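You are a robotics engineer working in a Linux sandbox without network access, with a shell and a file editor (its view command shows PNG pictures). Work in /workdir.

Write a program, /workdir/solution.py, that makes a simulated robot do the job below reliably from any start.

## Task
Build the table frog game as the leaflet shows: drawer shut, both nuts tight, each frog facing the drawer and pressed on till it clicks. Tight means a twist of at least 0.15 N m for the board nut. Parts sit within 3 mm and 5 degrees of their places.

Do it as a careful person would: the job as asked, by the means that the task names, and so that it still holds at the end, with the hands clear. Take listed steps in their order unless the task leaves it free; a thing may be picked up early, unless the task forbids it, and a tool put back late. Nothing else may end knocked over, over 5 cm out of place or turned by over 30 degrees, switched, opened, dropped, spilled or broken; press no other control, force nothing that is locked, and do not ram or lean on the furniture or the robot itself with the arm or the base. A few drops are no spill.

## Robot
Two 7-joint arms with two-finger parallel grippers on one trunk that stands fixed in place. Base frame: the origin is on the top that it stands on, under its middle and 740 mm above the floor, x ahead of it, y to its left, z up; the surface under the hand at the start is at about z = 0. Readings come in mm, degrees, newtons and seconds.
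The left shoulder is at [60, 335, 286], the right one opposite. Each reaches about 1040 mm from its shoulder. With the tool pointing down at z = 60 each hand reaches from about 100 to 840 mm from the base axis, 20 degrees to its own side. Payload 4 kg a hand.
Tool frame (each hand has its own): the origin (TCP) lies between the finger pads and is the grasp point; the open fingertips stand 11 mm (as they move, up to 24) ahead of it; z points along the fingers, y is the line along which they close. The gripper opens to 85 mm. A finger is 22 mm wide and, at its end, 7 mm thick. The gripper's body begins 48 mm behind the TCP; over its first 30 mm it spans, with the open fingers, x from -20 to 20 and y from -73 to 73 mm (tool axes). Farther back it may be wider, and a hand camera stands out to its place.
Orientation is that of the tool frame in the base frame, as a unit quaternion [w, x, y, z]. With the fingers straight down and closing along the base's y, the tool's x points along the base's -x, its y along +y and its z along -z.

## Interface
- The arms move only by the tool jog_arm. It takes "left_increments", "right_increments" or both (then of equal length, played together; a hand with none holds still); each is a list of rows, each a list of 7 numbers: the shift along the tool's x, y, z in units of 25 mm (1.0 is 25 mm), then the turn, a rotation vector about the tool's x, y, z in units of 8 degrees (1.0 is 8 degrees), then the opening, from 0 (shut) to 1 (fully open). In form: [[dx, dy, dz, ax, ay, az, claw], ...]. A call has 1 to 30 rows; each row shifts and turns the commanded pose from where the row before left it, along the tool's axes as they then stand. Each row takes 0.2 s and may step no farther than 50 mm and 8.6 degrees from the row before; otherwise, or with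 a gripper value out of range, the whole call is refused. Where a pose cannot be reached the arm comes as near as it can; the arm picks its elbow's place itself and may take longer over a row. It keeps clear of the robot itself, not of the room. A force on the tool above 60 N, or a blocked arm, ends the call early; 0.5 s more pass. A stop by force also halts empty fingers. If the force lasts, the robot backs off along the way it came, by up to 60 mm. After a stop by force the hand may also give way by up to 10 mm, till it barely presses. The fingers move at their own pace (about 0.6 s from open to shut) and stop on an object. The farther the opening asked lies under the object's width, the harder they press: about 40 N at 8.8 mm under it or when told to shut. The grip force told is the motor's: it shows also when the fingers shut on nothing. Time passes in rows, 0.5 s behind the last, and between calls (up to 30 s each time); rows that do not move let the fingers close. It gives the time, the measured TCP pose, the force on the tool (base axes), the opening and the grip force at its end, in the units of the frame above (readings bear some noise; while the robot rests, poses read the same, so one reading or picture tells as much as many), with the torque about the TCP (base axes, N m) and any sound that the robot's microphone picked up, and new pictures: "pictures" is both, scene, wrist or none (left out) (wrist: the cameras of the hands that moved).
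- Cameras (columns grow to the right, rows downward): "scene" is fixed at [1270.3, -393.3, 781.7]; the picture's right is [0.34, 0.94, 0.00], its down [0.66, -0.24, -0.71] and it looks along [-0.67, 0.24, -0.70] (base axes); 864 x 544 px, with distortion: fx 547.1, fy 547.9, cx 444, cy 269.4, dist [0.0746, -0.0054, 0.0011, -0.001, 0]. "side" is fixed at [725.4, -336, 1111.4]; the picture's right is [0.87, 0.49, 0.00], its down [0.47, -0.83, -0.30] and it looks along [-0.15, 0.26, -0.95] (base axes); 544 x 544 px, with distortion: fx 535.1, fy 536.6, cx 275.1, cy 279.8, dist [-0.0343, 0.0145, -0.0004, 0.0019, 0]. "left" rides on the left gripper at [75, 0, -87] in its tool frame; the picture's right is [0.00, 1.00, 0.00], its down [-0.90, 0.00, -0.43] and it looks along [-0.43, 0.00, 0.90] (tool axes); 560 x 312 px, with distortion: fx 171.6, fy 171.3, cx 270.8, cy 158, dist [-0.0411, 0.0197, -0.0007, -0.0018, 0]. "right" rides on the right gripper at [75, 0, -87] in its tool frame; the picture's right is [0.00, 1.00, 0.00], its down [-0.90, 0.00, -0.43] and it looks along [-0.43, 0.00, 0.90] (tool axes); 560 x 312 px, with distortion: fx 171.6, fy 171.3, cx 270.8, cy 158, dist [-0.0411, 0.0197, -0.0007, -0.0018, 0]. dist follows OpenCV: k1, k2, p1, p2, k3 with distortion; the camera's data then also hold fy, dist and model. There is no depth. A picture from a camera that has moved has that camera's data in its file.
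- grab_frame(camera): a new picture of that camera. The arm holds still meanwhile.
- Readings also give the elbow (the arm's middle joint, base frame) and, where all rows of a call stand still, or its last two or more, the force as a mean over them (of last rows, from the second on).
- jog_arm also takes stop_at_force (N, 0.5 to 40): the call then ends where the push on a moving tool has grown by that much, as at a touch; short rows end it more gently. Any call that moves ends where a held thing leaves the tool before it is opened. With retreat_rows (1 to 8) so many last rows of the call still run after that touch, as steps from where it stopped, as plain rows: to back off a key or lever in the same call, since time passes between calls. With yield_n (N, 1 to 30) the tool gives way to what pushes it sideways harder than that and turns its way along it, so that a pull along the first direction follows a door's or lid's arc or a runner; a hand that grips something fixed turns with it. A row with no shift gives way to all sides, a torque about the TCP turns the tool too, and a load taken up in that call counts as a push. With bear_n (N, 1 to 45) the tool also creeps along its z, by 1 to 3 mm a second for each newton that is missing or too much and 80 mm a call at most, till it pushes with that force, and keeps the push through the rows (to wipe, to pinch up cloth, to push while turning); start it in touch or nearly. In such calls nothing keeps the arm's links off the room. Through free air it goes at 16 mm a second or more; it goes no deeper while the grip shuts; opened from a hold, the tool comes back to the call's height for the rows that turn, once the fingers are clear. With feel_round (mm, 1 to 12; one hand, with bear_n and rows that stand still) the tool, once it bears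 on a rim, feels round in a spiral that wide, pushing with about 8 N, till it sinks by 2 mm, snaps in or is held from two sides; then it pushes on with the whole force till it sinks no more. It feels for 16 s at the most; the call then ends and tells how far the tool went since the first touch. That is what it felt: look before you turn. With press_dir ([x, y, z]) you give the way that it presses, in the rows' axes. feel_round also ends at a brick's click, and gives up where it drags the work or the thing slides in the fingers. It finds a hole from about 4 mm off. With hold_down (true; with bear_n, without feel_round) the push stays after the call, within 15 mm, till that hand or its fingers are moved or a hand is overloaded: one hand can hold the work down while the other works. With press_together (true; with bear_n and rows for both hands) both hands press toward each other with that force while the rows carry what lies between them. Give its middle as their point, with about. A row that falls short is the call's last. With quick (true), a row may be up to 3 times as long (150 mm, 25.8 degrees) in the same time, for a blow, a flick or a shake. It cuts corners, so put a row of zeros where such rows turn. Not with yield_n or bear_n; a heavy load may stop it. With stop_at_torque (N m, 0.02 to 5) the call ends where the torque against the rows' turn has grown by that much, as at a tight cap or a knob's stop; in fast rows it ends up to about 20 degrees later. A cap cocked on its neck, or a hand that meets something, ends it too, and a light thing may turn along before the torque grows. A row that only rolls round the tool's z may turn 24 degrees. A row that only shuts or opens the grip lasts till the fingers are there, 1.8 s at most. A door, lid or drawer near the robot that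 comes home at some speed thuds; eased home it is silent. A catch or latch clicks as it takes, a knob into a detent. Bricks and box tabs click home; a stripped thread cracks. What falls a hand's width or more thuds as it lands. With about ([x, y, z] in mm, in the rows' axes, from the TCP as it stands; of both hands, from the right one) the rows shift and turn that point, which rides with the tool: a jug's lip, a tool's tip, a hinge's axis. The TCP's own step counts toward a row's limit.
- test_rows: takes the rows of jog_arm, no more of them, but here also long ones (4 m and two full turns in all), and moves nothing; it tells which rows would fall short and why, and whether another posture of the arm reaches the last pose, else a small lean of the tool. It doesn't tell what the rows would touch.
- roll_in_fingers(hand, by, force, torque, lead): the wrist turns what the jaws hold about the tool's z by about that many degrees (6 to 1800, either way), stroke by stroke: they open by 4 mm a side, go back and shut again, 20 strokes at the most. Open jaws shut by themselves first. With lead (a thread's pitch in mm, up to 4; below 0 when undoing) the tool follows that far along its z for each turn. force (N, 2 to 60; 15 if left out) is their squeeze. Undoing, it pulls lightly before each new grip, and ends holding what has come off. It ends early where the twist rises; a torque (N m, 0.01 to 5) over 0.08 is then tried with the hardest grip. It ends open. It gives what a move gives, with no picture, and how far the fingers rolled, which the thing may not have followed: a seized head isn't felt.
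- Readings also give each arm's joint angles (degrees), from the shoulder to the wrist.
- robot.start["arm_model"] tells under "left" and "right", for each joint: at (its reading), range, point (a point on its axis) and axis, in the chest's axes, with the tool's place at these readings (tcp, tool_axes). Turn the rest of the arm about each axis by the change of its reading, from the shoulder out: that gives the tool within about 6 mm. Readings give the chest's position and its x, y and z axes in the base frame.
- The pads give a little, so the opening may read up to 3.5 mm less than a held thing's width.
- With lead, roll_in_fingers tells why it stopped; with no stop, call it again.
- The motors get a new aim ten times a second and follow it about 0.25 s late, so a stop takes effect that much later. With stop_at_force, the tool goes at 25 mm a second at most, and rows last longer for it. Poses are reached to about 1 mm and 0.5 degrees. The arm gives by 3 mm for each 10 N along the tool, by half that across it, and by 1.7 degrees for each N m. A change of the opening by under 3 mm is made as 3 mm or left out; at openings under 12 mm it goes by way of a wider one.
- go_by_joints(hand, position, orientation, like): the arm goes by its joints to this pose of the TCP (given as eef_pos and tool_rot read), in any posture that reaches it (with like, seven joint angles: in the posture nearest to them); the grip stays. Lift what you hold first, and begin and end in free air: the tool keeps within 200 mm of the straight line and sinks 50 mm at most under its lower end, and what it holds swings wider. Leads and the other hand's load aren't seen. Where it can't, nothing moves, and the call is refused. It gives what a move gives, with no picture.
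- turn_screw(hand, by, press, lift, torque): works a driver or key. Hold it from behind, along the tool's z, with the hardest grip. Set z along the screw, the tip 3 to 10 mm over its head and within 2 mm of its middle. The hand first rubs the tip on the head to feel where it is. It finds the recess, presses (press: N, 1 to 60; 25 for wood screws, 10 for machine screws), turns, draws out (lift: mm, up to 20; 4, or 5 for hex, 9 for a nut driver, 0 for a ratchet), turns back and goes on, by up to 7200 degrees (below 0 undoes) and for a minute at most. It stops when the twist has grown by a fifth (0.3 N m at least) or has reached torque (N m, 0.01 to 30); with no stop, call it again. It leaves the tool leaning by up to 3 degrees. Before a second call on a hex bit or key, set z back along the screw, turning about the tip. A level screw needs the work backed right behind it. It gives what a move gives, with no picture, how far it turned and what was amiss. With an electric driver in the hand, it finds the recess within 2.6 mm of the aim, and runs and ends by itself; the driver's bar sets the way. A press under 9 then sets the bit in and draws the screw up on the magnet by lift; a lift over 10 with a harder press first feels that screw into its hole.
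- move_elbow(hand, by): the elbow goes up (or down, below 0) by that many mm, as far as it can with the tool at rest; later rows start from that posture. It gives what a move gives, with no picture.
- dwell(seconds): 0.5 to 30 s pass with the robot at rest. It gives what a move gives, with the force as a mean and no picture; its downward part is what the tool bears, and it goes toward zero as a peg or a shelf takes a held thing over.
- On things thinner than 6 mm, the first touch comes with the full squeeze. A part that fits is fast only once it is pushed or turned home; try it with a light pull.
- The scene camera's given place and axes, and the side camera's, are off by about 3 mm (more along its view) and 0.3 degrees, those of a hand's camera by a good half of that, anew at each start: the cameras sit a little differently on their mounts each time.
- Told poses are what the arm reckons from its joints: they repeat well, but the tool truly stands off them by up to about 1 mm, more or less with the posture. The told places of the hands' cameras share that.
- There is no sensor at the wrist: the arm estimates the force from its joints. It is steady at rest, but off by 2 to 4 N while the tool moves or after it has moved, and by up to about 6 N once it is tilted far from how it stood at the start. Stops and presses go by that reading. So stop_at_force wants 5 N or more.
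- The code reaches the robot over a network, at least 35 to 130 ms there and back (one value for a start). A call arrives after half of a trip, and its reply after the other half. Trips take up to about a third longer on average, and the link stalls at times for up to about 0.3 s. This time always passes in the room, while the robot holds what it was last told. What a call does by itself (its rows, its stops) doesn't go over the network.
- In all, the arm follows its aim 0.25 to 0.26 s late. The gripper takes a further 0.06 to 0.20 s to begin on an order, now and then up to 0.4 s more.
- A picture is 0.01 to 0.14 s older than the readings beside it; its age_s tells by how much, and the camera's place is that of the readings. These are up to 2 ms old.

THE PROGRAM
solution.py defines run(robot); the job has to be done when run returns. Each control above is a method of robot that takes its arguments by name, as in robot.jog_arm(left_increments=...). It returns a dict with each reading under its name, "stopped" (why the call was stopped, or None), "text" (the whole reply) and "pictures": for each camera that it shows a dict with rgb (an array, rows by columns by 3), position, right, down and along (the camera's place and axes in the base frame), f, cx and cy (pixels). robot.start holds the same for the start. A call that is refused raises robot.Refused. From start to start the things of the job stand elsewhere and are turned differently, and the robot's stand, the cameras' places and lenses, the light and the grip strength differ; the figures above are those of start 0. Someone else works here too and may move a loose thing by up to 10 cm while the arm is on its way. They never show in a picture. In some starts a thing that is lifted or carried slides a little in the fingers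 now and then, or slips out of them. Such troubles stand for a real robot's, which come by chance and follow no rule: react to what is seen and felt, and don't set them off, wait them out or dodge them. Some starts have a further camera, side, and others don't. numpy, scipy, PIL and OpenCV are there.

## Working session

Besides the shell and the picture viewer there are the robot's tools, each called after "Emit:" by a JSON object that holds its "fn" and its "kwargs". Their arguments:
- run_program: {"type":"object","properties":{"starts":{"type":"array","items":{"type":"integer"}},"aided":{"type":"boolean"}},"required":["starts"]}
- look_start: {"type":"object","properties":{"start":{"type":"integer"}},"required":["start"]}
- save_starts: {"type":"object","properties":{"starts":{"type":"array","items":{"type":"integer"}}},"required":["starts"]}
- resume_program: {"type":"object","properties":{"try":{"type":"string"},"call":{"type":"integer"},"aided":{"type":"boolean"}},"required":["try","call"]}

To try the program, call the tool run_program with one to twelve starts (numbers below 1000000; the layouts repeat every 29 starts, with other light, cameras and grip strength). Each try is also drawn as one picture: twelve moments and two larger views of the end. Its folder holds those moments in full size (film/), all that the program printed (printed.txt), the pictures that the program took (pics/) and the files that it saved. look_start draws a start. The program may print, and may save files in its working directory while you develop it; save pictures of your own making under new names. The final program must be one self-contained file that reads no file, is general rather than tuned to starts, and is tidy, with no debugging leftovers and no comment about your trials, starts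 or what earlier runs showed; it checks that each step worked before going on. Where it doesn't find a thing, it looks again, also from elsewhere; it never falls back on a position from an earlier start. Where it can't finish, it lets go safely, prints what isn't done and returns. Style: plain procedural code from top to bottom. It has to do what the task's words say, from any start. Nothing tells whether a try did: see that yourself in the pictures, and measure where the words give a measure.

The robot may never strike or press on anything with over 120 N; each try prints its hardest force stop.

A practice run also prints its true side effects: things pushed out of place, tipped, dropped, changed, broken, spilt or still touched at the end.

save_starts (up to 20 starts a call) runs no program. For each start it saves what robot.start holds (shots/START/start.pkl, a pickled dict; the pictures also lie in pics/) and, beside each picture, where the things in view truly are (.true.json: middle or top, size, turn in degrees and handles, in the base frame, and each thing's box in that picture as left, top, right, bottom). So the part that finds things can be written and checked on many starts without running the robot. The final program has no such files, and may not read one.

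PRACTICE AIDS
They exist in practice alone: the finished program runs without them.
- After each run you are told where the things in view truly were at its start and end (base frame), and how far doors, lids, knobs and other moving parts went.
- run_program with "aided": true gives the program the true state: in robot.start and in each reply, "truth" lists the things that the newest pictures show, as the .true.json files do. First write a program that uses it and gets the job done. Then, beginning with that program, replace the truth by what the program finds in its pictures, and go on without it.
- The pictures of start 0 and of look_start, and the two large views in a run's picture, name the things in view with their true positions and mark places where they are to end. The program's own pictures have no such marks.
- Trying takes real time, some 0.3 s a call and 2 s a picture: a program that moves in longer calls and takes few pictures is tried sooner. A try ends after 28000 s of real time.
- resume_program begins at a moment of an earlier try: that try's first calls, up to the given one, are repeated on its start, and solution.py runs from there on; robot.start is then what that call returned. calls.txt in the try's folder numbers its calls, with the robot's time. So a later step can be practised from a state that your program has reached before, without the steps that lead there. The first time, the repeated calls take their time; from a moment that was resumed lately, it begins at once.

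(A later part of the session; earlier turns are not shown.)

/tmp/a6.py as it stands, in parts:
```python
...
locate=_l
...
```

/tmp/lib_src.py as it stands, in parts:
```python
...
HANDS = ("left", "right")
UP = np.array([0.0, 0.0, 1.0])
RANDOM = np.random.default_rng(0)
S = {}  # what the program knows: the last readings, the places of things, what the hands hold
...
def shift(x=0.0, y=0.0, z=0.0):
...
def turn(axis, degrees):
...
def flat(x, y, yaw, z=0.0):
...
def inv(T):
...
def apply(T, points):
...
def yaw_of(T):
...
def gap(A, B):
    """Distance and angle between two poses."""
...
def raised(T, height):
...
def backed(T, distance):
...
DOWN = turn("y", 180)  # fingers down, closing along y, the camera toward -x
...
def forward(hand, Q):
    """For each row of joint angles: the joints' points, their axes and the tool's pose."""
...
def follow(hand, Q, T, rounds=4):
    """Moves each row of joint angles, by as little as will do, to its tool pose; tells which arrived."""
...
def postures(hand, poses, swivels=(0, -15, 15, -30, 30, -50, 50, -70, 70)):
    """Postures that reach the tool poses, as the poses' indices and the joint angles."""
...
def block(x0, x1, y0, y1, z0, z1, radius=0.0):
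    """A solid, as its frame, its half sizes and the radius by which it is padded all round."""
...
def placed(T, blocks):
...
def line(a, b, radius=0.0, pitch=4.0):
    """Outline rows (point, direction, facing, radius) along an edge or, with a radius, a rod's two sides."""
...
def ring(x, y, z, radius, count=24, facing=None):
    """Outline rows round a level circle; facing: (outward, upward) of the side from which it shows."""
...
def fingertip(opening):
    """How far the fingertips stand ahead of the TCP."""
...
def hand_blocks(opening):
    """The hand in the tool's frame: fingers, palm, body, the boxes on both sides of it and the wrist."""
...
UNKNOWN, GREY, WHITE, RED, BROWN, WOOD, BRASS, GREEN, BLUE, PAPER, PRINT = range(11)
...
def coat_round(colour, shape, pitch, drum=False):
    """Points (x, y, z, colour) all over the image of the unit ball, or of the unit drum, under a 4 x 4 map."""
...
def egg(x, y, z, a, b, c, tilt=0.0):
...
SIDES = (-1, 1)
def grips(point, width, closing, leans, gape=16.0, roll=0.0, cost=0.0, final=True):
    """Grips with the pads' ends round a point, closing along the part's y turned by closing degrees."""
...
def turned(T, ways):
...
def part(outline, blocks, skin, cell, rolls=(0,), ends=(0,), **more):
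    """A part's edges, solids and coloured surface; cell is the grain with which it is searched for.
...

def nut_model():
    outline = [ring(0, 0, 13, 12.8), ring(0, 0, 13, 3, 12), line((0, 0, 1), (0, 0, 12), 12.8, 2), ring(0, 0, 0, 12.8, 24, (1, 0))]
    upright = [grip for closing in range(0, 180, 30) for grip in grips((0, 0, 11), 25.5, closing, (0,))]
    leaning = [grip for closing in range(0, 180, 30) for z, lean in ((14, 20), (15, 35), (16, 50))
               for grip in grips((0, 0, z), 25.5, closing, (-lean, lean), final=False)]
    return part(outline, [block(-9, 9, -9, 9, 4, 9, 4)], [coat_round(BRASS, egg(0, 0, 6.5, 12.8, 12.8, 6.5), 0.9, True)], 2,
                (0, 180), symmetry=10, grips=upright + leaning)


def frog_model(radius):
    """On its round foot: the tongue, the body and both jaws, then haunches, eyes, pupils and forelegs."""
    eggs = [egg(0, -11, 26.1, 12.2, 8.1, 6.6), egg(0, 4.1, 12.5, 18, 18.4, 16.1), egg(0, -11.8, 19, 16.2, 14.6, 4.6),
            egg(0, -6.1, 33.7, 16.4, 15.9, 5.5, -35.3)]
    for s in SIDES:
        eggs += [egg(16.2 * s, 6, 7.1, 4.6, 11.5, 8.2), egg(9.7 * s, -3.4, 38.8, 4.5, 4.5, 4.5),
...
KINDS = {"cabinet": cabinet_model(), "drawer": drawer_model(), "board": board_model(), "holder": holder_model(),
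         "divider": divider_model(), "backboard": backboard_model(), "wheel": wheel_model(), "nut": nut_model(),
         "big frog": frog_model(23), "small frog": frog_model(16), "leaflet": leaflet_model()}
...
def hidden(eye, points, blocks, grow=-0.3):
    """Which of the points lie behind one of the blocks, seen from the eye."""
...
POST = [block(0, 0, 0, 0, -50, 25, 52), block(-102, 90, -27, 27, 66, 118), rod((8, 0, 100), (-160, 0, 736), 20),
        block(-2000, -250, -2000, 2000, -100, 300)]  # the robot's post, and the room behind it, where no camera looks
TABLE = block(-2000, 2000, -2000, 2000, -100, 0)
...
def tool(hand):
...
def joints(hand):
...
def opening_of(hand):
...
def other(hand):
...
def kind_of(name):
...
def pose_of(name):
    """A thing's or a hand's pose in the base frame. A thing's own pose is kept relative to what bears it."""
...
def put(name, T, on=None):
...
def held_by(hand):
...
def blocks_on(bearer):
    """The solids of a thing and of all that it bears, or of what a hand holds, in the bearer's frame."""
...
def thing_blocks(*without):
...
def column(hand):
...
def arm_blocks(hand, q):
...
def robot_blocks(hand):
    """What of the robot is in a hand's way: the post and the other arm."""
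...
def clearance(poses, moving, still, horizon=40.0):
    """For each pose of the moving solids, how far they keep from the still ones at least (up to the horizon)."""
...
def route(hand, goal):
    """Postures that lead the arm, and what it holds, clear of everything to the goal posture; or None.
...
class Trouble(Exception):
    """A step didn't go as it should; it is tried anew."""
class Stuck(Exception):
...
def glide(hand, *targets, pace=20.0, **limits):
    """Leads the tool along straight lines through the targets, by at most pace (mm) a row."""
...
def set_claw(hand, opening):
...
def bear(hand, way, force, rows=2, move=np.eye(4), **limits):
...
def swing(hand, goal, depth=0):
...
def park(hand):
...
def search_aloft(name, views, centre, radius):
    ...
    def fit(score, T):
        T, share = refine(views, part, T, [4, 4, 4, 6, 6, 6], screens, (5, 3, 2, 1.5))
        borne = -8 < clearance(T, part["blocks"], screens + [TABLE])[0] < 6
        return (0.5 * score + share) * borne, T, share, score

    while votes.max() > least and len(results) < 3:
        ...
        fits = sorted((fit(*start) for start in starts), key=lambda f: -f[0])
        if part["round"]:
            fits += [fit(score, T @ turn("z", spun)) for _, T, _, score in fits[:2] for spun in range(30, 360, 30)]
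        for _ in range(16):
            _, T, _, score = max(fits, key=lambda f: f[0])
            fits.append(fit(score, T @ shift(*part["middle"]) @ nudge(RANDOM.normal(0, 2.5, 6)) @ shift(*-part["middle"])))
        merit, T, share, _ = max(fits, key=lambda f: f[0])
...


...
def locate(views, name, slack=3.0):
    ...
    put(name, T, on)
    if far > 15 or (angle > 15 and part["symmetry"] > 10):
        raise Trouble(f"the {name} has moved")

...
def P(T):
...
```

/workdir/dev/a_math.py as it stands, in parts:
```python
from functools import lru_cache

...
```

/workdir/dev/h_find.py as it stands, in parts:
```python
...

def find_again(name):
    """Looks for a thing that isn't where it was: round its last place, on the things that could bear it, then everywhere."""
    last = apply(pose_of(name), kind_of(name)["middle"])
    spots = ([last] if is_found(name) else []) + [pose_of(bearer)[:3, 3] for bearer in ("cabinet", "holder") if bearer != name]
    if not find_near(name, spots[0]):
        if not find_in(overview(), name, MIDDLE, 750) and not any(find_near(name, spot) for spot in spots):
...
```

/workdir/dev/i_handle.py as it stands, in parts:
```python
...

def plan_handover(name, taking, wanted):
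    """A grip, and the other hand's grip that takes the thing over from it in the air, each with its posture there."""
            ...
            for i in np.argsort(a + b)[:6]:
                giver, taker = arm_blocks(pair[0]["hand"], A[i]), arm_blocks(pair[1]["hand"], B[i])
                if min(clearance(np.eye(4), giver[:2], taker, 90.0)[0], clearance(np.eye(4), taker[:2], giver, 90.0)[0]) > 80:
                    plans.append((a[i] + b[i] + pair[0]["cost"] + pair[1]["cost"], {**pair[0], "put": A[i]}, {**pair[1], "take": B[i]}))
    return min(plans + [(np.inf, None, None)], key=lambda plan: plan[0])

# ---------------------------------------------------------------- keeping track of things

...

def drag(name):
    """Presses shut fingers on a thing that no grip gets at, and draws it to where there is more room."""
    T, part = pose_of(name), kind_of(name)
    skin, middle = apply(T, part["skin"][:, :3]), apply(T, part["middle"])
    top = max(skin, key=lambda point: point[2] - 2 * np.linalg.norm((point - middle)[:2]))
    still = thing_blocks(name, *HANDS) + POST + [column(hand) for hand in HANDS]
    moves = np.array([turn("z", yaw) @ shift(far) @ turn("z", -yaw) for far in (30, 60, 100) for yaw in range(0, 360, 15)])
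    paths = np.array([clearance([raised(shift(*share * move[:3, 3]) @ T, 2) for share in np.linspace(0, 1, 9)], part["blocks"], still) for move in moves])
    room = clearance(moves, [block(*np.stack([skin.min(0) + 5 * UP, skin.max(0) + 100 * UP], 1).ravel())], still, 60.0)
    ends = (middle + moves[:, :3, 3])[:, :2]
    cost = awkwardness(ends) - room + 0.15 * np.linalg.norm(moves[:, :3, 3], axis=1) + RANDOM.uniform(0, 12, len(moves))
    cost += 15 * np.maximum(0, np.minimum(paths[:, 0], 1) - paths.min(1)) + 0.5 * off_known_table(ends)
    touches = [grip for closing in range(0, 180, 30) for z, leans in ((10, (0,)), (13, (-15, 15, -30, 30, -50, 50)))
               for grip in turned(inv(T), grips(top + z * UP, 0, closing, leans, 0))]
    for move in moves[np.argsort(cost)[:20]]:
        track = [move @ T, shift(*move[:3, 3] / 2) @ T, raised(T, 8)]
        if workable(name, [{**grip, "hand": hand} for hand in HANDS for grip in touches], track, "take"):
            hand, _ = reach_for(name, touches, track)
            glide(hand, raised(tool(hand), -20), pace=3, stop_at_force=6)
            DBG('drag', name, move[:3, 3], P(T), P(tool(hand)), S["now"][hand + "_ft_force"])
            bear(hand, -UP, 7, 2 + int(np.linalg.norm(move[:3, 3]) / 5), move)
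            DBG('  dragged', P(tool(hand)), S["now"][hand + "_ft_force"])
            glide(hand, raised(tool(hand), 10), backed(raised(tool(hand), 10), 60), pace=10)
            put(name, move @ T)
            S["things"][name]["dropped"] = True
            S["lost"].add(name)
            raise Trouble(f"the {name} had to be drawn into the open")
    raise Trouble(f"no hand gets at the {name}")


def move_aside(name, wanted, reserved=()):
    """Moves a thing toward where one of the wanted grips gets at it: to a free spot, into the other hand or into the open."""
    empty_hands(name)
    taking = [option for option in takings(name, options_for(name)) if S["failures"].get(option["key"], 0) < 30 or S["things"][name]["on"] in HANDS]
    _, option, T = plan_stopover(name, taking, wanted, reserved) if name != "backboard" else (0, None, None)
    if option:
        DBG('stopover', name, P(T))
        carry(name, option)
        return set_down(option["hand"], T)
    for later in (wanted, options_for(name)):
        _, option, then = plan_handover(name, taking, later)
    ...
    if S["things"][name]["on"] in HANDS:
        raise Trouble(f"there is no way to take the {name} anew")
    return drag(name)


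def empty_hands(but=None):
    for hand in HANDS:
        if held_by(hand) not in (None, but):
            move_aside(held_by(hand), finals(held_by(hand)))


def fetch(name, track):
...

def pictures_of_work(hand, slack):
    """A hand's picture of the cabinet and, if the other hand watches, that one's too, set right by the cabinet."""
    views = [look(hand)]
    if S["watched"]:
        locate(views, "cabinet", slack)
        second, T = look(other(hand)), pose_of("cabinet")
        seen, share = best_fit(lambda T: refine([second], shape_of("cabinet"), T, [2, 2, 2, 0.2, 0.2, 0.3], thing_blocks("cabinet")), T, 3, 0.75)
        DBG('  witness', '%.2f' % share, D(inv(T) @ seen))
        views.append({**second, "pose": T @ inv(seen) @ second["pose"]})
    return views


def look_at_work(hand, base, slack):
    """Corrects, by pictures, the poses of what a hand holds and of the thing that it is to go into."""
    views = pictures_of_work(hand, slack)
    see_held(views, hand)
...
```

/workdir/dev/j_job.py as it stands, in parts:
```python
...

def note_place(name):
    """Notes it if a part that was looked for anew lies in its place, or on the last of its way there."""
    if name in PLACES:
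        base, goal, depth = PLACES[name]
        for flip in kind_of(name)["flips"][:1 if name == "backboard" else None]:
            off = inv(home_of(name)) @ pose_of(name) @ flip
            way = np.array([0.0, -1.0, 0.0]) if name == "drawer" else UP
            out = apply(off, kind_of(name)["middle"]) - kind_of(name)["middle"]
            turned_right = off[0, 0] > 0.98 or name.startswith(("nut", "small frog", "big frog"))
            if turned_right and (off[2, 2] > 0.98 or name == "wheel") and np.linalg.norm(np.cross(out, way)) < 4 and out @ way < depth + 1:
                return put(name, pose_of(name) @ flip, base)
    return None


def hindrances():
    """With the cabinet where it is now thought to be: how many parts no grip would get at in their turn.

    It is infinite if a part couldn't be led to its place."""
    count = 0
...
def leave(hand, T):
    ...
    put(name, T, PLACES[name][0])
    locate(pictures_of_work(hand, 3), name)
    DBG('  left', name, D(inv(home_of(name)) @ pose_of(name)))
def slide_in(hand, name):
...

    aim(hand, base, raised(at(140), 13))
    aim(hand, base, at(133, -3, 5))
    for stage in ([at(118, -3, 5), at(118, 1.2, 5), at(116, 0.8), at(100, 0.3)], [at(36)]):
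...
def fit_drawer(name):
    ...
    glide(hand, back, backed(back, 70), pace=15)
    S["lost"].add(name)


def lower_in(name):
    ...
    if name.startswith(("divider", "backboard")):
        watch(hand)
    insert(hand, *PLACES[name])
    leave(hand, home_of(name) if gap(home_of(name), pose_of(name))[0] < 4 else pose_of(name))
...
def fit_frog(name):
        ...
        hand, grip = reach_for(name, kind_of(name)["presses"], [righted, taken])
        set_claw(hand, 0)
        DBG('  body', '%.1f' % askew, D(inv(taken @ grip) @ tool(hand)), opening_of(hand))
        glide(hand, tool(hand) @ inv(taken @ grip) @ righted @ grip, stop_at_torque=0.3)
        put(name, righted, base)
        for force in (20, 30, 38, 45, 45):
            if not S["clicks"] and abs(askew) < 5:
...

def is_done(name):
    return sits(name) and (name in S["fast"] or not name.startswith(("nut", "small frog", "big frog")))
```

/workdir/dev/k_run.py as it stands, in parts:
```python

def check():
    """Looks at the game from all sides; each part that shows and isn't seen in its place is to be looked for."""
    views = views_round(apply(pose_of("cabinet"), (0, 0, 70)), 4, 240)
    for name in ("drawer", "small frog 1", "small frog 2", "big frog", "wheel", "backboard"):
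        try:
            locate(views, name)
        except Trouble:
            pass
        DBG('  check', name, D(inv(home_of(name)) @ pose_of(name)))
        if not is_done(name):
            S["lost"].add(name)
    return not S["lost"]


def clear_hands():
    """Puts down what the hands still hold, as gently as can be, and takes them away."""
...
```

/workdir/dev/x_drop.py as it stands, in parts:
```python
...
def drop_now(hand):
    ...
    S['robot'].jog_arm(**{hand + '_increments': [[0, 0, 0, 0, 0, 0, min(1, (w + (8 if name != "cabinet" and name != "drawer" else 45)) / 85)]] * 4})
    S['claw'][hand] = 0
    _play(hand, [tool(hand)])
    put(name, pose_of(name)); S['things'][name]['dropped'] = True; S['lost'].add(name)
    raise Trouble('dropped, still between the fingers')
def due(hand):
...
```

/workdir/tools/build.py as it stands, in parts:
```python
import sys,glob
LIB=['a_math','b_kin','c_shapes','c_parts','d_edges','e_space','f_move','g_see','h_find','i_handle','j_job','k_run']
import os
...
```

```bash
cd /workdir && python3 tools/vw.py 25_12 4 0.75 holder,backboard 250 257 263 272 ; sed -n '126,134p' runs/025_start12/log.txt | cut -c1-200
```

```text
 657.1 c246 DROPPING divider 2 [703.0 -71.8 37.0 | yaw -19.2 tilt 5.3]
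 659.7 c248 TROUBLE the divider 2 slipped out of the fingers
 680.9 c254   best divider 2 [('1.40 0.99', '[703.3 -68.5 11.3 | yaw 161.0 tilt 7.9]')] ERR! -0.3 3.4 0.6 y0.0 t7.9
 707.9 c263   best divider 2 [('1.33 0.94', '[703.5 -69.3 11.3 | yaw 160.9 tilt 6.4]')] ERR! -0.1 3.1 0.7 y-0.1 t6.4
 707.9 c263 fetch divider 2 52 8 ['73', '75', '82']
 707.9 c263 pick divider 2 ('divider 2', 'right', 2) 73 [703.5 -69.3 11.3 | yaw 160.9 tilt 6.4] [702.1 -73.4 50.0 | yaw 160.9 tilt 6.4]
 724.1 c266   locate divider 2 0.88 [0.22 0.93 -0.02 | -0.37 0.08 0.01]  1 ERR -0.6 2.2 0.6 y-0.1 t6.7
 730.0 c270   grasp [-0.48 2.40 1.44 | 9.31 -0.12 -0.07] opening 5.9 of 6 43.9
 734.3 c272   held divider 2 0.93 [0.39 0.16 0.10 | 0.78 -0.15 -0.16] 1 ERR -0.5 1.2 2.0 y0.0 t-0.0
```

View /workdir/v/m.png

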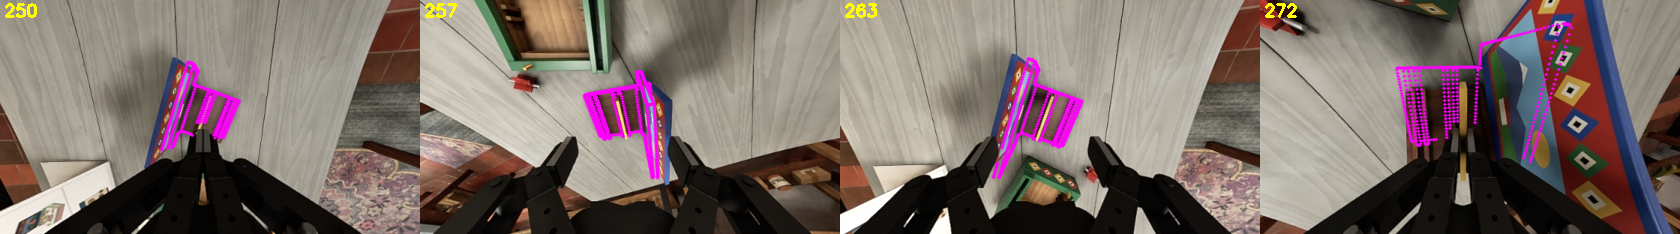

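```bash
cd /workdir && grep "drag\|best backboard" runs/025_start12/log.txt | cut -c1-150 | awk '/drag/ || NR%4==2' | head -16 | sed 's/^.\{0,8\}c/c/'; grep -A12 "DROPPING backboard" runs/025_start13/log.txt | cut -c1-200 | head -8;  grep -A8 "DROPPING backboard" runs/025_start11/log.txt | cut -c1-200
```

```text
c821   best backboard [('1.05 0.72', '[798.3 88.6 1.6 | yaw -21.9 tilt 79.2]'), ('0.60 0.35', '[751.6 -31.8 3.3 | yaw -21.3 tilt 89.1]')] ERR 1
c828 drag backboard [  0. 100.   0.] [751.3 -28.1 25.7 | yaw -21.9 tilt 79.2] [769.6 25.9 47.0 | yaw 29.9 tilt 30.5] [0.2, -1.7, 0.5]
c829   dragged [771.3 125.5 33.9 | yaw 30.1 tilt 30.4] [-0.1, -3.1, 7.1]
c849   best backboard [('1.22 0.91', '[808.7 162.8 4.9 | yaw 145.3 tilt 89.6]'), ('1.18 0.90', '[736.0 57.6 5.3 | yaw -34.7 tilt 89.7]')] ERR 0
c857 drag backboard [-15.53  57.96   0.  ] [735.9 57.6 5.7 | yaw -34.7 tilt 89.6] [764.5 107.0 34.1 | yaw 30.2 tilt 30.4] [0.8, -1.9, -0.2]
c858   dragged [751.3 166.2 33.9 | yaw 30.0 tilt 30.8] [0.4, -1.8, 7.6]
c881   best backboard [('1.29 0.97', '[786.7 228.1 5.1 | yaw 155.8 tilt 89.9]'), ('1.25 0.96', '[734.4 111.4 5.1 | yaw -24.2 tilt 89.9]')] ERR 
c888 drag backboard [-25.98 -15.     0.  ] [734.3 111.4 5.3 | yaw -24.2 tilt 89.9] [752.3 166.7 34.1 | yaw 30.0 tilt 30.0] [-0.9, -2.0, -0.1]
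c889   dragged [729.8 152.6 34.0 | yaw 30.0 tilt 30.8] [1.3, -1.2, 5.0]
c916   best backboard [('1.21 0.89', '[710.9 97.0 5.2 | yaw 156.3 tilt 89.9]'), ('1.10 0.82', '[710.5 97.3 5.0 | yaw -23.8 tilt 89.9]')] ERR 0.
c924 drag backboard [28.98  7.76  0.  ] [710.9 97.0 5.2 | yaw -23.7 tilt 89.9] [729.1 154.6 33.9 | yaw 30.2 tilt 30.1] [-0.1, -2.4, -0.1]
c925   dragged [758.7 164.5 34.0 | yaw 30.0 tilt 30.4] [-4.3, -3.1, 8.1]
c948   best backboard [('1.30 0.97', '[747.6 103.9 5.2 | yaw 164.2 tilt 89.9]'), ('1.24 0.97', '[747.6 103.9 5.1 | yaw -15.8 tilt 90.0]')] ERR 
c955 drag backboard [-25.98 -15.     0.  ] [747.6 103.9 5.2 | yaw -15.8 tilt 89.9] [758.3 164.8 34.2 | yaw 30.4 tilt 30.2] [-0.5, -2.9, -1.0]
c956   dragged [735.4 150.9 33.8 | yaw 30.3 tilt 31.0] [1.1, -0.2, 6.8]
c986   best backboard [('1.20 0.89', '[723.8 90.0 5.1 | yaw 164.2 tilt 89.9]'), ('1.14 0.86', '[724.3 89.9 5.0 | yaw -15.8 tilt 90.0]')] ERR 0.
1886.4 c642 DROPPING backboard [743.1 -33.7 35.5 | yaw -0.7 tilt 9.3]
1889.3 c644 TROUBLE dropped, still between the fingers
1926.9 c653   best backboard [] 
1958.8 c670   far backboard 0.96 0.61 [-185.1 115.5 6.0 | yaw -175.6 tilt 88.1]
1974.8 c676   near backboard 0.24 0.11 [-168.4 197.0 0.1 | yaw -93.1 tilt 0.0]
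1974.8 c676   far backboard 0.77 0.55 [-167.4 -171.6 3.6 | yaw 180.0 tilt 89.7]
1985.5 c680     <jog_arm> {} heard: thud
2001.7 c684     REFUSED go_by_joints it found no way there; nothing moved {'position': array([-293.8, -189.5,  711.1]), 'orientation': array([ 0.4,  0.8, -0.2, -0.3]), 'like': array([ 80.7,  20. , -56
1819.8 c645 DROPPING backboard [687.3 100.1 35.4 | yaw -8.6 tilt 9.1]
1822.8 c647 TROUBLE dropped, still between the fingers
1845.5 c654   best backboard [('1.04 0.75', '[690.2 100.3 11.7 | yaw 171.0 tilt 8.8]'), ('0.70 0.52', '[692.1 111.4 0.6 | yaw -9.1 tilt 0.0]')] ERR! 1.4 1.0 1.0 y-180.0 t-0.2
1865.5 c660   best backboard [('1.04 0.73', '[689.4 98.3 11.9 | yaw -8.8 tilt 9.6]')] ERR 1.0 -0.2 1.0 y0.2 t0.6
1865.5 c660 fetch backboard 11 4 ['41', '43', '64']
1865.5 c660 pick backboard ('backboard', 'left', 0) 41 [689.4 98.3 11.9 | yaw -8.8 tilt 9.6] [662.7 122.7 130.7 | yaw 171.2 tilt 9.6]
1884.1 c665   locate backboard 0.94 [-0.27 2.40 -0.14 | 0.45 0.02 -0.18]  1 ERR 1.0 1.7 0.6 y0.0 t0.1
1889.4 c669   grasp [-0.09 0.02 -0.57 | 0.50 -0.38 -0.33] opening 8.1 of 8 43.8
1893.6 c671   held backboard 0.94 [-0.87 0.11 2.71 | -0.01 0.32 0.37] 1 ERR 1.2 0.1 -0.6 y-0.0 t0.5
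```

```bash
cd /workdir && cat > /tmp/b3.py <<'E'
exec(open('/workdir/tools/lib.py').read())
restore('25_14',318)
vs=[V('25_14','v%04d'%c) for c in (311,313,315,318)]; held=[V('25_14','v%04d'%c) for c in (325,327,329)]
def model(rc,step):
    outline=[ring(0,0,13,12.8,32,(0,1)),ring(0,0,13,12.8,32,(1,0)),ring(0,0,13,3,12,(0,1)),line((0,0,step+1),(0,0,12),12.8,2),ring(0,0,step,12.8,32,(1,0)),ring(0,0,step,12.8,32,(0,-1)),
      ring(0,0,0,rc,20,(0,-1)),ring(0,0,0,rc,20,(1,0)),ring(0,0,0,3,12,(0,-1)),ring(0,0,step,rc,20,(1,0))]
    return {**KINDS['nut'],'outline':np.concatenate(outline),'blocks':[]}
T0=flat(248,-31,0,12.7)@turn('x',180)
for rc in (6.5,7,7.5,8):
    row=[]
    for step in (3,4,5,6,7):
        m=model(rc,step); sh=[]
        for v in vs: sh.append(refine([v],m,T0,[3,3,1,.2,.2,.01],[],(4,3,2,1.5))[1])
        for v in held:
            T=v['tool']@shift(0,0,fingertip(25.5)-2)@np.eye(4)@shift(0,0,-13)
            sh.append(refine([v],m,T,[2,1,2,.5,1,.01],[],(8,5,3,2,1.5))[1])
        row.append('%.2f/%.2f'%(np.mean(sh[:4]),np.mean(sh[4:])))
    print(rc,row)
m=model(7,5); ims=[]
for v in vs[:2]: ims.append(draw(v,[(m,refine([v],m,T0,[3,3,1,.2,.2,.01],[],(4,3,2,1.5))[0])],s=7,crop='auto',pad=8))
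for v in held[:2]:
    T=v['tool']@shift(0,0,fingertip(25.5)-15); T=refine([v],m,T,[2,1,2,.5,1,.01],[],(8,5,3,2,1.5))[0]; print(D(inv(v['tool'])@T)); ims.append(draw(v,[(m,T)],s=5,crop='auto',pad=8))
mont(ims,4,1,'/workdir/v/m.png')
E
python3 /tmp/b3.py
```

```text
6.5 ['0.77/0.50', '0.79/0.53', '0.78/0.48', '0.69/0.45', '0.61/0.41']
7 ['0.76/0.60', '0.80/0.67', '0.79/0.63', '0.76/0.60', '0.65/0.50']
7.5 ['0.70/0.51', '0.77/0.55', '0.77/0.65', '0.73/0.57', '0.64/0.48']
8 ['0.67/0.41', '0.68/0.50', '0.71/0.53', '0.68/0.53', '0.63/0.47']
[-0.11 -0.23 10.15 | -0.01 -0.05 0.00]
[0.40 -0.22 9.52 | -0.02 -0.08 0.00]
```

View /workdir/v/m.png

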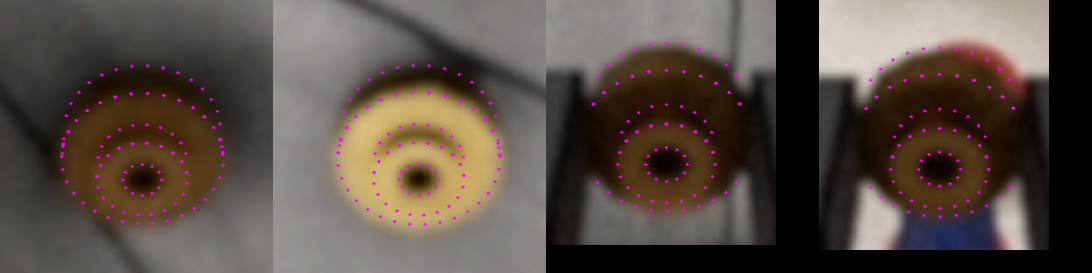

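```bash
cd /workdir && cp -r dev /tmp/dev_bak5 && cat tools/ed.py && cat > /tmp/e1.py <<'E'
exec(open('/workdir/tools/ed.py').read())
redef('c_parts','nut_model','''def nut_model():
    """A disc on a narrower collar."""
    outline = [ring(0, 0, z, 12.8, 24, facing) for z, facing in ((13, (0, 1)), (4, (1, 0)), (4, (0, -1)))]
    outline += [ring(0, 0, 13, 3, 12, (0, 1)), ring(0, 0, 0, 3, 12, (0, -1)), ring(0, 0, 0, 7, 20, (0, -1)),
                ring(0, 0, 13, 12.8, 12, (1, 0)), line((0, 0, 5), (0, 0, 12), 12.8, 2)]
    disc = egg(0, 0, 8.5, 12.8, 12.8, 4.5)
    held = []
    for closing in range(0, 180, 30):
        held += grips((0, 0, 11), 25.5, closing, (0,)) + grips((0, 0, 2.5), 25.5, closing, (0,), roll=180, final=False)
        for z, lean in ((14, 20), (15, 35), (16, 50), (10, 70), (9, 110), (2, 135), (1, 160)):
            held += grips((0, 0, z), 25.5, closing, (-lean, lean), cost=-0.003 * lean ** 2 * (lean > 50), final=False)
    return part(outline, [block(-9, 9, -9, 9, 4, 9, 4)], [coat_round(BRASS, shape, 0.9, True) for shape in (disc, egg(0, 0, 2, 7, 7, 2))],
                2, symmetry=10, eggs=[disc], rests=[np.eye(4), shift(0, 0, 13) @ turn("x", 180)], grips=held)
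''')
sub('h_find','''        if part["round"]:
            fits += [fit(score, T @ turn("z", spun)) for _, T, _, score in fits[:2] for spun in range(30, 360, 30)]
''','''        changes = [turn("z", spun) for spun in range(30, 360, 30)] if part["round"] else [
            shift(*part["middle"]) @ turn(axis, 180) @ shift(*-part["middle"]) for axis in "xyz"]
        fits += [fit(score, T @ change) for _, T, _, score in fits[:2] for change in changes]
''')
sub('h_find','''        return (0.5 * score + share) * borne, T, share, score
''','''        return (0.5 * score + share + 0.08 * (part["cell"] > 5 and T[2, 2] > 0.9)) * borne, T, share, score
''')
sub('h_find','''        borne = -8 < clearance(T, part["blocks"], screens + [TABLE])[0] < 6
''','''        borne = -2 - 2 * part["cell"] - 2 < clearance(T, part["blocks"], screens + [TABLE])[0] < 6
'''.replace('-2 - 2 * part["cell"] - 2','-4 - 2 * part["cell"]'))
sub('i_handle','''    if part["round"]:
        starts += [T @ turn("z", spun) for spun in range(30, 360, 30)]
''','''    if part["round"]:
        starts += [T @ turn("z", spun) for spun in range(30, 360, 30)]
    if name.startswith("nut") and not on:
        starts += [T @ part["rests"][1]]
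''')
sub('i_handle','''    if far > 15 or (angle > 15 and part["symmetry"] > 10):''','''    if far > 15 or angle > 15:''')
E
python3 /tmp/e1.py; cat > /tmp/b4.py <<'E'
exec(open('/workdir/tools/lib.py').read())
import re
N=KINDS['nut']; res=[]
for d in sorted(glob.glob('/workdir/runs/02[2345]_start*')):
    run=str(int(d.split('/')[-1][:3]))+'_'+d.split('start')[-1]
    if not os.path.exists(d+'/log.txt'): continue
    for l in open(d+'/log.txt'):
        m=re.search(r'c(\d+) +locate (nut \d) ([\d.]+) .* 1 ERR',l)
        if m:
            try: v=V(run,'v%04d'%int(m[1]))
            except: continue
            T=v['poses'][m[2]]
            if T[2,3]>10: continue
            a=[refine([v],N,on_table(N,T@r),[3,3,.9,.2,.2,.01],[],(4,3,2,1.5))[1] for r in N['rests']]
            res.append('%s:%s old %s up %.2f down %.2f'%(run,m[1],m[3],*a))
print('\n'.join(res))
E
python3 /tmp/b4.py | paste - - 
```

```text
def sub(f,a,b,n=1):
    p=f'/workdir/dev/{f}.py'; s=open(p).read(); assert s.count(a)>=1,(f,a); open(p,'w').write(s.replace(a,b) if n==0 else s.replace(a,b,n))
def redef(f,name,text):
    import re
    p=f'/workdir/dev/{f}.py'; s=open(p).read(); m=re.search(r'^def %s\(.*?(?=\n\n\n|\Z)'%name,s,re.S|re.M); assert m,(f,name)
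    tail=s[m.end():]; open(p,'w').write(s[:m.start()]+text.strip('\n')+(tail if tail else '\n') if text.strip() else s[:m.start()]+tail.lstrip('\n'))
22_20:228 old 0.97 up 0.97 down 0.63	22_20:255 old 1.00 up 0.90 down 0.63
22_3:227 old 0.97 up 0.91 down 0.64	22_3:254 old 0.97 up 0.84 down 0.59
22_7:266 old 0.97 up 0.97 down 0.65	22_7:293 old 1.00 up 0.90 down 0.63
23_1:232 old 1.00 up 0.93 down 0.65	23_1:263 old 1.00 up 0.93 down 0.60
23_5:224 old 0.97 up 0.97 down 0.65	23_5:258 old 0.93 up 0.93 down 0.33
23_5:272 old 0.95 up 0.95 down 0.33	23_5:275 old 1.00 up 0.98 down 0.65
23_6:227 old 1.00 up 0.88 down 0.64	23_6:260 old 0.97 up 0.97 down 0.69
23_6:276 old 1.00 up 0.97 down 0.68	23_9:279 old 0.97 up 0.95 down 0.63
25_11:281 old 0.89 up 0.79 down 0.37	25_11:298 old 0.89 up 0.78 down 0.46
25_11:304 old 0.95 up 0.91 down 0.56	25_11:334 old 0.82 up 0.79 down 0.53
25_12:317 old 0.97 up 0.97 down 0.63	25_12:347 old 1.00 up 0.95 down 0.65
25_13:380 old 0.97 up 0.90 down 0.64	25_13:414 old 1.00 up 0.88 down 0.64
25_14:290 old 0.97 up 0.81 down 0.56	25_14:318 old 0.70 up 0.76 down 0.88
25_14:370 old 0.92 up 0.93 down 0.60	
```

```bash
cd /workdir && cat > /tmp/e2.py <<'E'
exec(open('/workdir/tools/ed.py').read())
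# --- backing out
redef('f_move','travel','''def back_out(hand):
    """Draws a hand that is hemmed in along the straight line on which it gets clear best."""
    still = thing_blocks(hand) + robot_blocks(hand) + [TABLE]
    moving = hand_blocks(opening_of(hand)) + blocks_on(hand)
    ways = np.concatenate([sign * T[:3, :3].T for T in (tool(hand), pose_of("cabinet")) for sign in SIDES])
    paths = np.array([[shift(*far * way) @ tool(hand) for far in range(0, 131, 10)] for way in ways])
    rooms = np.array([clearance(path, moving, still) for path in paths])
    gains = rooms + 10 * np.minimum.accumulate(np.minimum(rooms - rooms[:, :1], 0), 1) - np.arange(paths.shape[1])
    if rooms[0, 0] < 20:
        DBG('  back out', rooms[0, 0], np.unravel_index(gains.argmax(), gains.shape), gains.max())
        glide(hand, paths[np.unravel_index(gains.argmax(), gains.shape)], pace=5, stop_at_force=12)


def travel(hand, goal):
    """Brings the arm into the goal posture, clear of everything; where it takes another posture, it plans anew."""
    for _ in range(4):
        points, _, poses = forward(hand, [joints(hand), goal])
        at_pose = np.all(np.less(gap(*poses), (4, 2)))
        if at_pose and np.linalg.norm(points[0] - points[1], axis=1).max() < 40 and np.abs(joints(hand) - goal).max() < 45:
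            return
        way = route(hand, goal)
        if way is None:
            DBG('  no way', joints(hand), goal)
            back_out(hand)
        elif not all(swing(hand, posture) for posture in way):
            DBG('  off the way', joints(hand), goal)
    if np.any(np.greater(gap(*forward(hand, [joints(hand), goal])[2]), (4, 2))):
        raise Trouble(f"no free way for the {hand} arm")
''')
# --- two arms
sub('i_handle','''def plan_handover(''','''def arms_apart(postures):
    """How far each arm keeps from the other arm and its hand, given a posture for each hand."""
    left, right = (arm_blocks(hand, postures[hand]) for hand in HANDS)
    return min(clearance(np.eye(4), left[:2], right, 90.0)[0], clearance(np.eye(4), right[:2], left, 90.0)[0])


def plan_handover(''')
sub('i_handle','''                giver, taker = arm_blocks(pair[0]["hand"], A[i]), arm_blocks(pair[1]["hand"], B[i])
                if min(clearance(np.eye(4), giver[:2], taker, 90.0)[0], clearance(np.eye(4), taker[:2], giver, 90.0)[0]) > 80:
''','''                if arms_apart({pair[0]["hand"]: A[i], pair[1]["hand"]: B[i]}) > 80:
''')
sub('i_handle','''# ---------------------------------------------------------------- keeping track of things''','''def arc(degrees):
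    """The shift of the backboard's free edge while that board is raised, from lying along x, about its other edge."""
    return shift(128 * np.cos(np.radians(degrees)) - 128 + degrees / 22, 0, 128 * np.sin(np.radians(degrees)))


def plan_raising(name):
    """For a plate that lies flat: a frame on one of its long edges, a hand to bar that edge and one to lift the other."""
    def pushers(x, facing, leans):
        poses = [flat(x, 0, facing, 22 * np.sin(np.radians(lean)) + 5) @ DOWN @ turn("y", -lean) @ shift(11, 0, -fingertip(50)) for lean in leans]
        return [{"hand": hand, "pose": pose, "width": 50, "gape": 50, "slant": np.eye(4), "cost": 0} for hand in HANDS for pose in poses]

    plans = []
    for flip in kind_of(name)["flips"][:2]:
        T = on_table(kind_of(name), pose_of(name)) @ flip
        frame = flat(*T[:2, 3], np.degrees(np.arctan2(T[1, 2], T[0, 2])))
        track = [frame @ arc(degrees) for degrees in (90, 60, 30, 0)]
        for bar in workable(name, pushers(-8, 0, (22, 28)), [frame], "take"):
            for lifter in workable(name, pushers(138, 180, (9,)), track, "take"):
                hand, q = lifter["hand"], lifter["take"]
                if hand != bar["hand"] and all(arms_apart({bar["hand"]: bar["take"], hand: posture}) > 50 for posture in (
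                        q, follow(hand, q, track[0] @ lifter["pose"], 8)[0][0])):
                    plans.append((bar["cost"] + lifter["cost"] + 200 * (flip[2, 2] < 0), frame, bar, lifter))
    return min(plans + [(np.inf, None, None, None)], key=lambda plan: plan[0])


# ---------------------------------------------------------------- keeping track of things''')
redef('i_handle','drag','''def drag(name):
    """Presses shut fingers on a thing that no grip gets at, and draws it to where there is more room."""
    T, part = pose_of(name), kind_of(name)
    skin, middle = apply(T, part["skin"][:, :3]), apply(T, part["middle"])
    top = max(skin, key=lambda point: point[2] - 2 * np.linalg.norm((point - middle)[:2]))
    still = thing_blocks(name, *HANDS) + POST + [column(hand) for hand in HANDS]
    moves = np.array([turn("z", yaw) @ shift(far) @ turn("z", -yaw) for far in (30, 60, 100, 150) for yaw in range(0, 360, 15)])
    paths = np.array([clearance([raised(shift(*share * move[:3, 3]) @ T, 2) for share in np.linspace(0, 1, 9)], part["blocks"], still) for move in moves])
    room = clearance(moves, [block(*np.stack([skin.min(0) + 5 * UP, skin.max(0) + 100 * UP], 1).ravel())], still, 60.0)
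    ends = (middle + moves[:, :3, 3])[:, :2]
    cost = awkwardness(ends) - room + 0.1 * np.linalg.norm(moves[:, :3, 3], axis=1) + RANDOM.uniform(0, 12, len(moves))
    cost += 15 * np.maximum(0, np.minimum(paths[:, 0], 1) - paths.min(1)) + 0.7 * off_known_table(ends, 60)
    touches = [grip for closing in range(0, 180, 30) for z, leans in ((10, (0,)), (13, (-15, 15, -30, 30, -50, 50)))
               for grip in turned(inv(T), grips(top + z * UP, 0, closing, leans, 0))]
    S["lost"].add(name)
    for move in moves[np.argsort(cost)[:20]]:
        track = [move @ T, shift(*move[:3, 3] / 2) @ T, raised(T, 8)]
        if workable(name, [{**grip, "hand": hand} for hand in HANDS for grip in touches], track, "take"):
            hand, _ = reach_for(name, touches, track)
            glide(hand, raised(tool(hand), -20), pace=3, stop_at_force=6)
            DBG('drag', name, move[:3, 3], P(T), P(tool(hand)), S["now"][hand + "_ft_force"])
            bear(hand, -UP, 7, 2 + int(np.linalg.norm(move[:3, 3]) / 6), move)
            DBG('  dragged', P(tool(hand)), S["now"][hand + "_ft_force"])
            glide(hand, raised(tool(hand), 10), backed(raised(tool(hand), 10), 60), pace=10)
            put(name, move @ T)
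            S["things"][name]["dropped"] = settled(part, T) is T
            raise Trouble(f"the {name} had to be drawn into the open")
    raise Trouble(f"no hand gets at the {name}")


def raise_plate(name, frame, bar, lifter):
    """Pushes a lying plate against one hand's fingertips, and tips it up with the other's till it stands on its edge."""
    lying = inv(frame) @ on_table(kind_of(name), pose_of(name))
    park(lifter["hand"])
    for option in (bar, lifter):
        hand = option["hand"]
        set_claw(hand, option["gape"])
        travel(hand, option["take"])
        glide(hand, raised(frame, 10) @ option["pose"], pace=10, stop_at_force=12)
        glide(hand, raised(frame, -9) @ option["pose"], pace=2, stop_at_force=6)
        glide(hand, raised(tool(hand), 1))
        DBG('  at the edge', D(inv(frame) @ tool(hand) @ inv(option["pose"])), S["now"][hand + "_ft_force"])
    glide(hand, frame @ shift(-26) @ inv(frame) @ tool(hand), pace=3, stop_at_force=7)
    bear(hand, -frame[:3, 0], 9, 5, hold_down=True)
    start = inv(frame) @ tool(hand)
    DBG('  pinched', D(start @ inv(lifter["pose"])), S["now"][hand + "_ft_force"])
    for degrees in range(15, 91, 15):
        inward = (frame @ turn("y", 7.5 - degrees))[:3, 0]
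        bear(hand, -inward, 9, 6, frame @ arc(degrees) @ start @ inv(tool(hand)), hold_down=True)
        DBG('  raised', degrees, D(inv(frame @ arc(degrees) @ start) @ tool(hand)), S["now"][hand + "_ft_force"])
    glide(hand, raised(tool(hand), 8), pace=2)
    glide(hand, raised(tool(hand), 50), pace=10)
    glide(bar["hand"], backed(tool(bar["hand"]), 70), pace=6)
    put(name, frame @ shift((start @ inv(lifter["pose"]))[0, 3] + 18) @ turn("y", -90) @ lying)
    S["lost"].add(name)
    raise Trouble(f"the {name} had to be stood up")
''')
sub('i_handle','''        raise Trouble(f"there is no way to take the {name} anew")
    return drag(name)''','''        raise Trouble(f"there is no way to take the {name} anew")
    if not inspect(name):
        S["lost"].add(name)
        raise Trouble(f"the {name} isn't where it was")
    if name == "backboard" and pose_of(name)[2, 3] < 8 and abs(pose_of(name)[2, 2]) < 0.03:
        _, frame, bar, lifter = plan_raising(name)
        if bar:
            DBG('raise', P(frame), bar["hand"])
            return raise_plate(name, frame, bar, lifter)
    return None if not taking and takings(name, options_for(name)) else drag(name)''')
redef('i_handle','watch','''def watch(hand, point, way):
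    """Brings the other hand to where it sees a point by the held thing from the front or the back, clear of its way."""
    busy = arm_blocks(hand, joints(hand)) + placed(tool(hand), blocks_on(hand))
    poses = [aimed(point, distance, yaw_of(pose_of(held_by(hand))) + face + aside, lean)
             for aside in (0, -20, 20, -40, 40, -55, 55) for distance, lean in ((270, -30), (330, -25)) for face in (90, 270)]
    poses = [T for T in poses if not hidden((T @ MOUNT)[:3, 3], point[None], busy[:2] + busy[12:17], 10)[0]]
    S["watched"] = bool(poses) and go_to(other(hand), poses, busy + placed(shift(*way), busy))
    DBG('  watch', S["watched"], D(inv(pose_of(held_by(hand))) @ tool(other(hand)) @ MOUNT))
''')
redef('i_handle','pictures_of_work','''def pictures_of_work(hand, slack):
    """A hand's picture of the work and, if the other hand watches, that one's too, set right by what both see well."""
    views = [look(hand)]
    if S["watched"]:
        both = "drawer" if held_by(hand) == "drawer" else "cabinet"
        if both == "drawer":
            see_held(views, hand)
        else:
            locate(views, both, slack)
        second, T = look(other(hand)), pose_of(both)
        seen, share = best_fit(lambda T: refine([second], shape_of(both), T, [2, 2, 2, 0.2, 0.2, 0.3], thing_blocks(both)), T, 3, 0.75)
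        DBG('  witness', '%.2f' % share, D(inv(T) @ seen))
        views.append({**second, "pose": T @ inv(seen) @ second["pose"]})
    return views
''')
sub('j_job','''        watch(hand)
''','''        watch(hand, pose_of(name)[:3, 3] - 20 * UP, -75 * UP)
''')
sub('j_job','''    aim(hand, base, raised(at(140), 13))
''','''    watch(hand, apply(pose_of(base), (0, -55, 50)), apply(turn("z", yaw_of(pose_of(base))), (0, 105, -68)))
    aim(hand, base, raised(at(140), 13))
''')
redef('j_job','note_place','''def note_place(name):
    """Notes it if a part that was looked for anew lies in its place, on the last of its way there, or in the holder."""
    part = kind_of(name)
    places = [PLACES[name]] if name in PLACES else []
    if name.startswith(("divider", "backboard")):
        places += [("holder", shift(0, y, 10), 3) for y in (-50, 0, 50)]
    point, way = ((0, 70, 0), (0, -1, 0)) if name == "drawer" else ((0, 0, 0), UP) if name.startswith(("divider", "backboard")) else (part["middle"], UP)
    for base, goal, depth in places:
        for flip in part["flips"][:1 if name == "backboard" else None]:
            off = inv(pose_of(base) @ goal) @ pose_of(name) @ flip
            out = (apply(off, point) - point) * [base != "holder", 1, 1]
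            turned_right = off[0, 0] > 0.98 or name.startswith(("nut", "small frog", "big frog"))
            near = np.linalg.norm(np.cross(out, way)) < (10 if name == "drawer" else 4) and out @ way < depth + 1
            if near and turned_right and (off[2, 2] > 0.975 or name == "wheel") and abs(off[0, 3]) < 30:
                upright = base == "holder" and name != "backboard"
                return put(name, pose_of(base) @ goal @ (shift(off[0, 3]) if upright else off), base)
    return None
''')
sub('i_handle','''                find_again(name)
                note_place(name)
''','''                find_again(name)
                if name in PLACES and name != "drawer" and clearance(pose_of(name), kind_of(name)["blocks"], [WORKROOM[0]])[0] < 0:
                    pass
                note_place(name)
'''.replace('''                if name in PLACES and name != "drawer" and clearance(pose_of(name), kind_of(name)["blocks"], [WORKROOM[0]])[0] < 0:
                    pass
''',''))
sub('f_move','''            S["lost"].add(name)
            raise Trouble(f"the {name} slipped''','''            S["lost"] |= {name} | {n for n in ("cabinet", "holder") if gap(pose_of(n), pose_of(name))[0] < 190}
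            raise Trouble(f"the {name} slipped''')
sub('j_job','''        set_claw(hand, 0)
        DBG('  body',''','''        set_claw(hand, 0)
        if opening_of(hand) < 0.7 * kind_of(name)["presses"][0]["width"]:
            S["lost"].add(name)
            raise Trouble(f"the fingers didn't get hold of the {name}")
        DBG('  body',''')
sub('j_job','''def is_done(name):
    return sits(name) and (name in S["fast"] or not name.startswith(("nut", "small frog", "big frog")))


''','''def is_done(name):
    return sits(name) and (name in S["fast"] or not name.startswith(("nut", "small frog", "big frog")))
''')
redef('k_run','check','''def check():
    """Looks at the game from all sides, and more closely at each part that shows and isn't seen in its place."""
    views = views_round(apply(pose_of("cabinet"), (0, 0, 70)), 4, 240)
    for name in ("drawer", "small frog 1", "small frog 2", "big frog", "wheel", "backboard"):
        seen = S["things"][name]["pose"]
        with suppress(Trouble):
            locate(views, name)
        DBG('  check', name, D(inv(home_of(name)) @ pose_of(name)))
        if is_done(name):
            S["things"][name]["pose"] = seen
        else:
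            S["lost"].add(name)
    find_lost()
    return all(map(is_done, PLACES))
''')
sub('a_math','from functools','from contextlib import suppress\nfrom functools')
s=open('/workdir/dev/k_run.py').read(); open('/workdir/dev/k_run.py','w').write('\n\n'+s.lstrip('\n'))
s=open('/workdir/dev/j_job.py').read(); open('/workdir/dev/j_job.py','w').write(s.rstrip('\n')+'\n')
sub('x_drop','''    S['claw'][hand] = 0
    _play(hand, [tool(hand)])
    put(name, pose_of(name)); S['things'][name]['dropped'] = True; S['lost'].add(name)
    raise Trouble('dropped, still between the fingers')''','''    S['claw'][hand] = min(85, w + (8 if name != "cabinet" and name != "drawer" else 45))
    _play(hand, [tool(hand)])
    put(name, pose_of(name)); S['things'][name]['dropped'] = True; S['lost'] |= {name} | {n for n in ("cabinet", "holder") if gap(pose_of(n), pose_of(name))[0] < 190}
    raise Trouble('dropped')''')
E
python3 /tmp/e2.py; cat tools/mock.py | head -40; cat /tmp/a6.py | head -20
```

```text
exec(open('/workdir/tools/lib.py').read())
class Mock:
    """kinematic stand-in; pictures come from a list of stored views"""
    class Refused(Exception): pass
    def __init__(s,views): s.views=views; s.start={'pictures':{}}; s.n=0; s.width=None
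    def setq(s,h,q):
        T=forward(h,q)[2][0]; x,y,z,w=Rotation.from_matrix(T[:3,:3]).as_quat()
        S['now']={**S['now'],h+'_joint angles':q,h+'_eef_pos':T[:3,3]-S['bias'][h],h+'_tool_rot':[w,x,y,z],'stopped':None,h+'_ft_force':[0,0,0],h+'_grip_force':0}
        return S['now']
    def go_by_joints(s,hand,like,**k): return s.setq(hand,np.array(like))
    def jog_arm(s,**k):
        for h in HANDS:
            if h+'_increments' in k:
                q=joints(h); T=tool(h)
                for r in k[h+'_increments']:
                    assert np.linalg.norm(r[:3])*25<=50 and np.linalg.norm(r[3:6])*8<=8.6,r
                    T=T@nudge([*np.multiply(r[:3],25),*np.multiply(r[3:6],8)]); q=follow(h,q,T,6)[0][0]
                s.setq(h,q)
                if r[6]>0 or not held_by(h): S['now'][h+'_gripper_width']=r[6]*85 if r[6]>0 else s.width or 0
        return S['now']
    def roll_in_fingers(s,**k): return {**S['now'],'stopped':'twist'}
def mock(run,c,calls):
    restore(run,c); views=[V(run,'v%04d'%c) for c in calls]; m=Mock(views); S['robot']=m
    def lk(cam): m.n+=1; return views[m.n%len(views)]
    globals()['look']=lk; return m
exec(open('/workdir/tools/mock.py').read())
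m=mock('23_0',175,[173,175]); name='divider 1'
S['things'][name]['dropped']=True; S['lost'].add(name); find_lost()
try: lower_in(name)
except Trouble as t: print('T',t)
S['lost'].clear()
put(name,flat(560,-250,30)@kind_of(name)['rests'][1])
_l=locate; locate=lambda *a,**k:None; see_held=lambda *a:None
_p=pick
def pick(n,o): m.width=o['width']; _p(n,o)
print(fetch(name,track_of(name)))
clear_hands()
locate=_l
m=mock('23_2',197,[195,197]); S['things'][name]['dropped']=True; S['lost'].add(name); find_lost(); print(S['things'][name]['on'],is_done(name))
m=mock('23_5',554,[547,550,552,554]); name='backboard'; S['things'][name]['dropped']=True; S['lost'].add(name); find_lost()
m.width=8; locate=lambda *a,**k:None; print(fetch(name,track_of(name))); locate=_l
print(check())
```

```bash
cd /workdir && cat > /tmp/b5.py <<'E'
exec(open('/workdir/tools/mock.py').read())
import time
m=mock('25_12',916,[916]); name='backboard'
part=KINDS[name]; ok=[]
rng=np.random.default_rng(1)
t=time.time()
for i in range(40):
    T=flat(*rng.uniform([150,-330],[850,330]),rng.uniform(0,360))@part['rests'][1+i%2]
    if clearance(T,part['blocks'],thing_blocks(name)+POST)[0]<1: continue
    put(name,T); c,frame,bar,lifter=plan_raising(name)
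    ok.append('%d,%d:%s(%d)'%(*apply(T,part['middle'])[:2],'-' if not bar else 'up' if c<200 else 'dn',clearance(T,part['blocks'],thing_blocks(name),99.)[0]))
print(' '.join(ok),time.time()-t)
put(name,flat(700,150,40)@part['rests'][1]); c,frame,bar,lifter=plan_raising(name)
_l=locate; locate=lambda *a,**k:None; see_held=lambda *a:None
try: raise_plate(name,frame,bar,lifter)
except Trouble as t: print(t,P(pose_of(name)),P(frame))
_p=pick
def pick(n,o): m.width=o['width']; _p(n,o)
put(name,flat(700,150,40,128)@turn('x',180)); S['lost'].clear()
print(fetch(name,track_of(name)))
m=mock('25_14',318,[318]); name='nut 1'; put(name,pose_of(name)@KINDS['nut']['rests'][1])
print(fetch(name,track_of(name)))
m=mock('25_15',97,[97]); 
try: slide_in('right','drawer')
except Trouble as t: print(t)
park('right')
E
python3 /tmp/b5.py 2>&1 | grep -v "  aim\|witness\|grasp" | cut -c1-900
```

```text
467,-241:-(13) 823,148:-(71) 343,-223:dn(35) 177,18:-(88) 283,-276:-(99) 752,248:-(88) 341,-325:up(99) 653,221:-(11) 728,254:-(62) 731,-288:-(16) 265,-82:-(21) 633,-212:-(19) 154,-156:-(99) 657,101:-(3) 201,-159:dn(97) 638,-245:-(35) 1.9028024673461914
Traceback (most recent call last):
ValueError: not enough values to unpack (expected 2, got 0)

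During handling of the above exception, another exception occurred:

Traceback (most recent call last):
  File "/tmp/b5.py", line 15, in <module>
    try: raise_plate(name,frame,bar,lifter)
         ~~~~~~~~~~~^^^^^^^^^^^^^^^^^^^^^^^
  File "/tmp/lib_src.py", line 1809, in raise_plate
    lying = inv(frame) @ on_table(kind_of(name), pose_of(name))
            ~~~^^^^^^^
  File "/tmp/lib_src.py", line 41, in inv
    return np.linalg.inv(T)
           ~~~~~~~~~~~~~^^^
numpy.linalg.LinAlgError: 0-dimensional array given. Array must be at least two-dimensional
```

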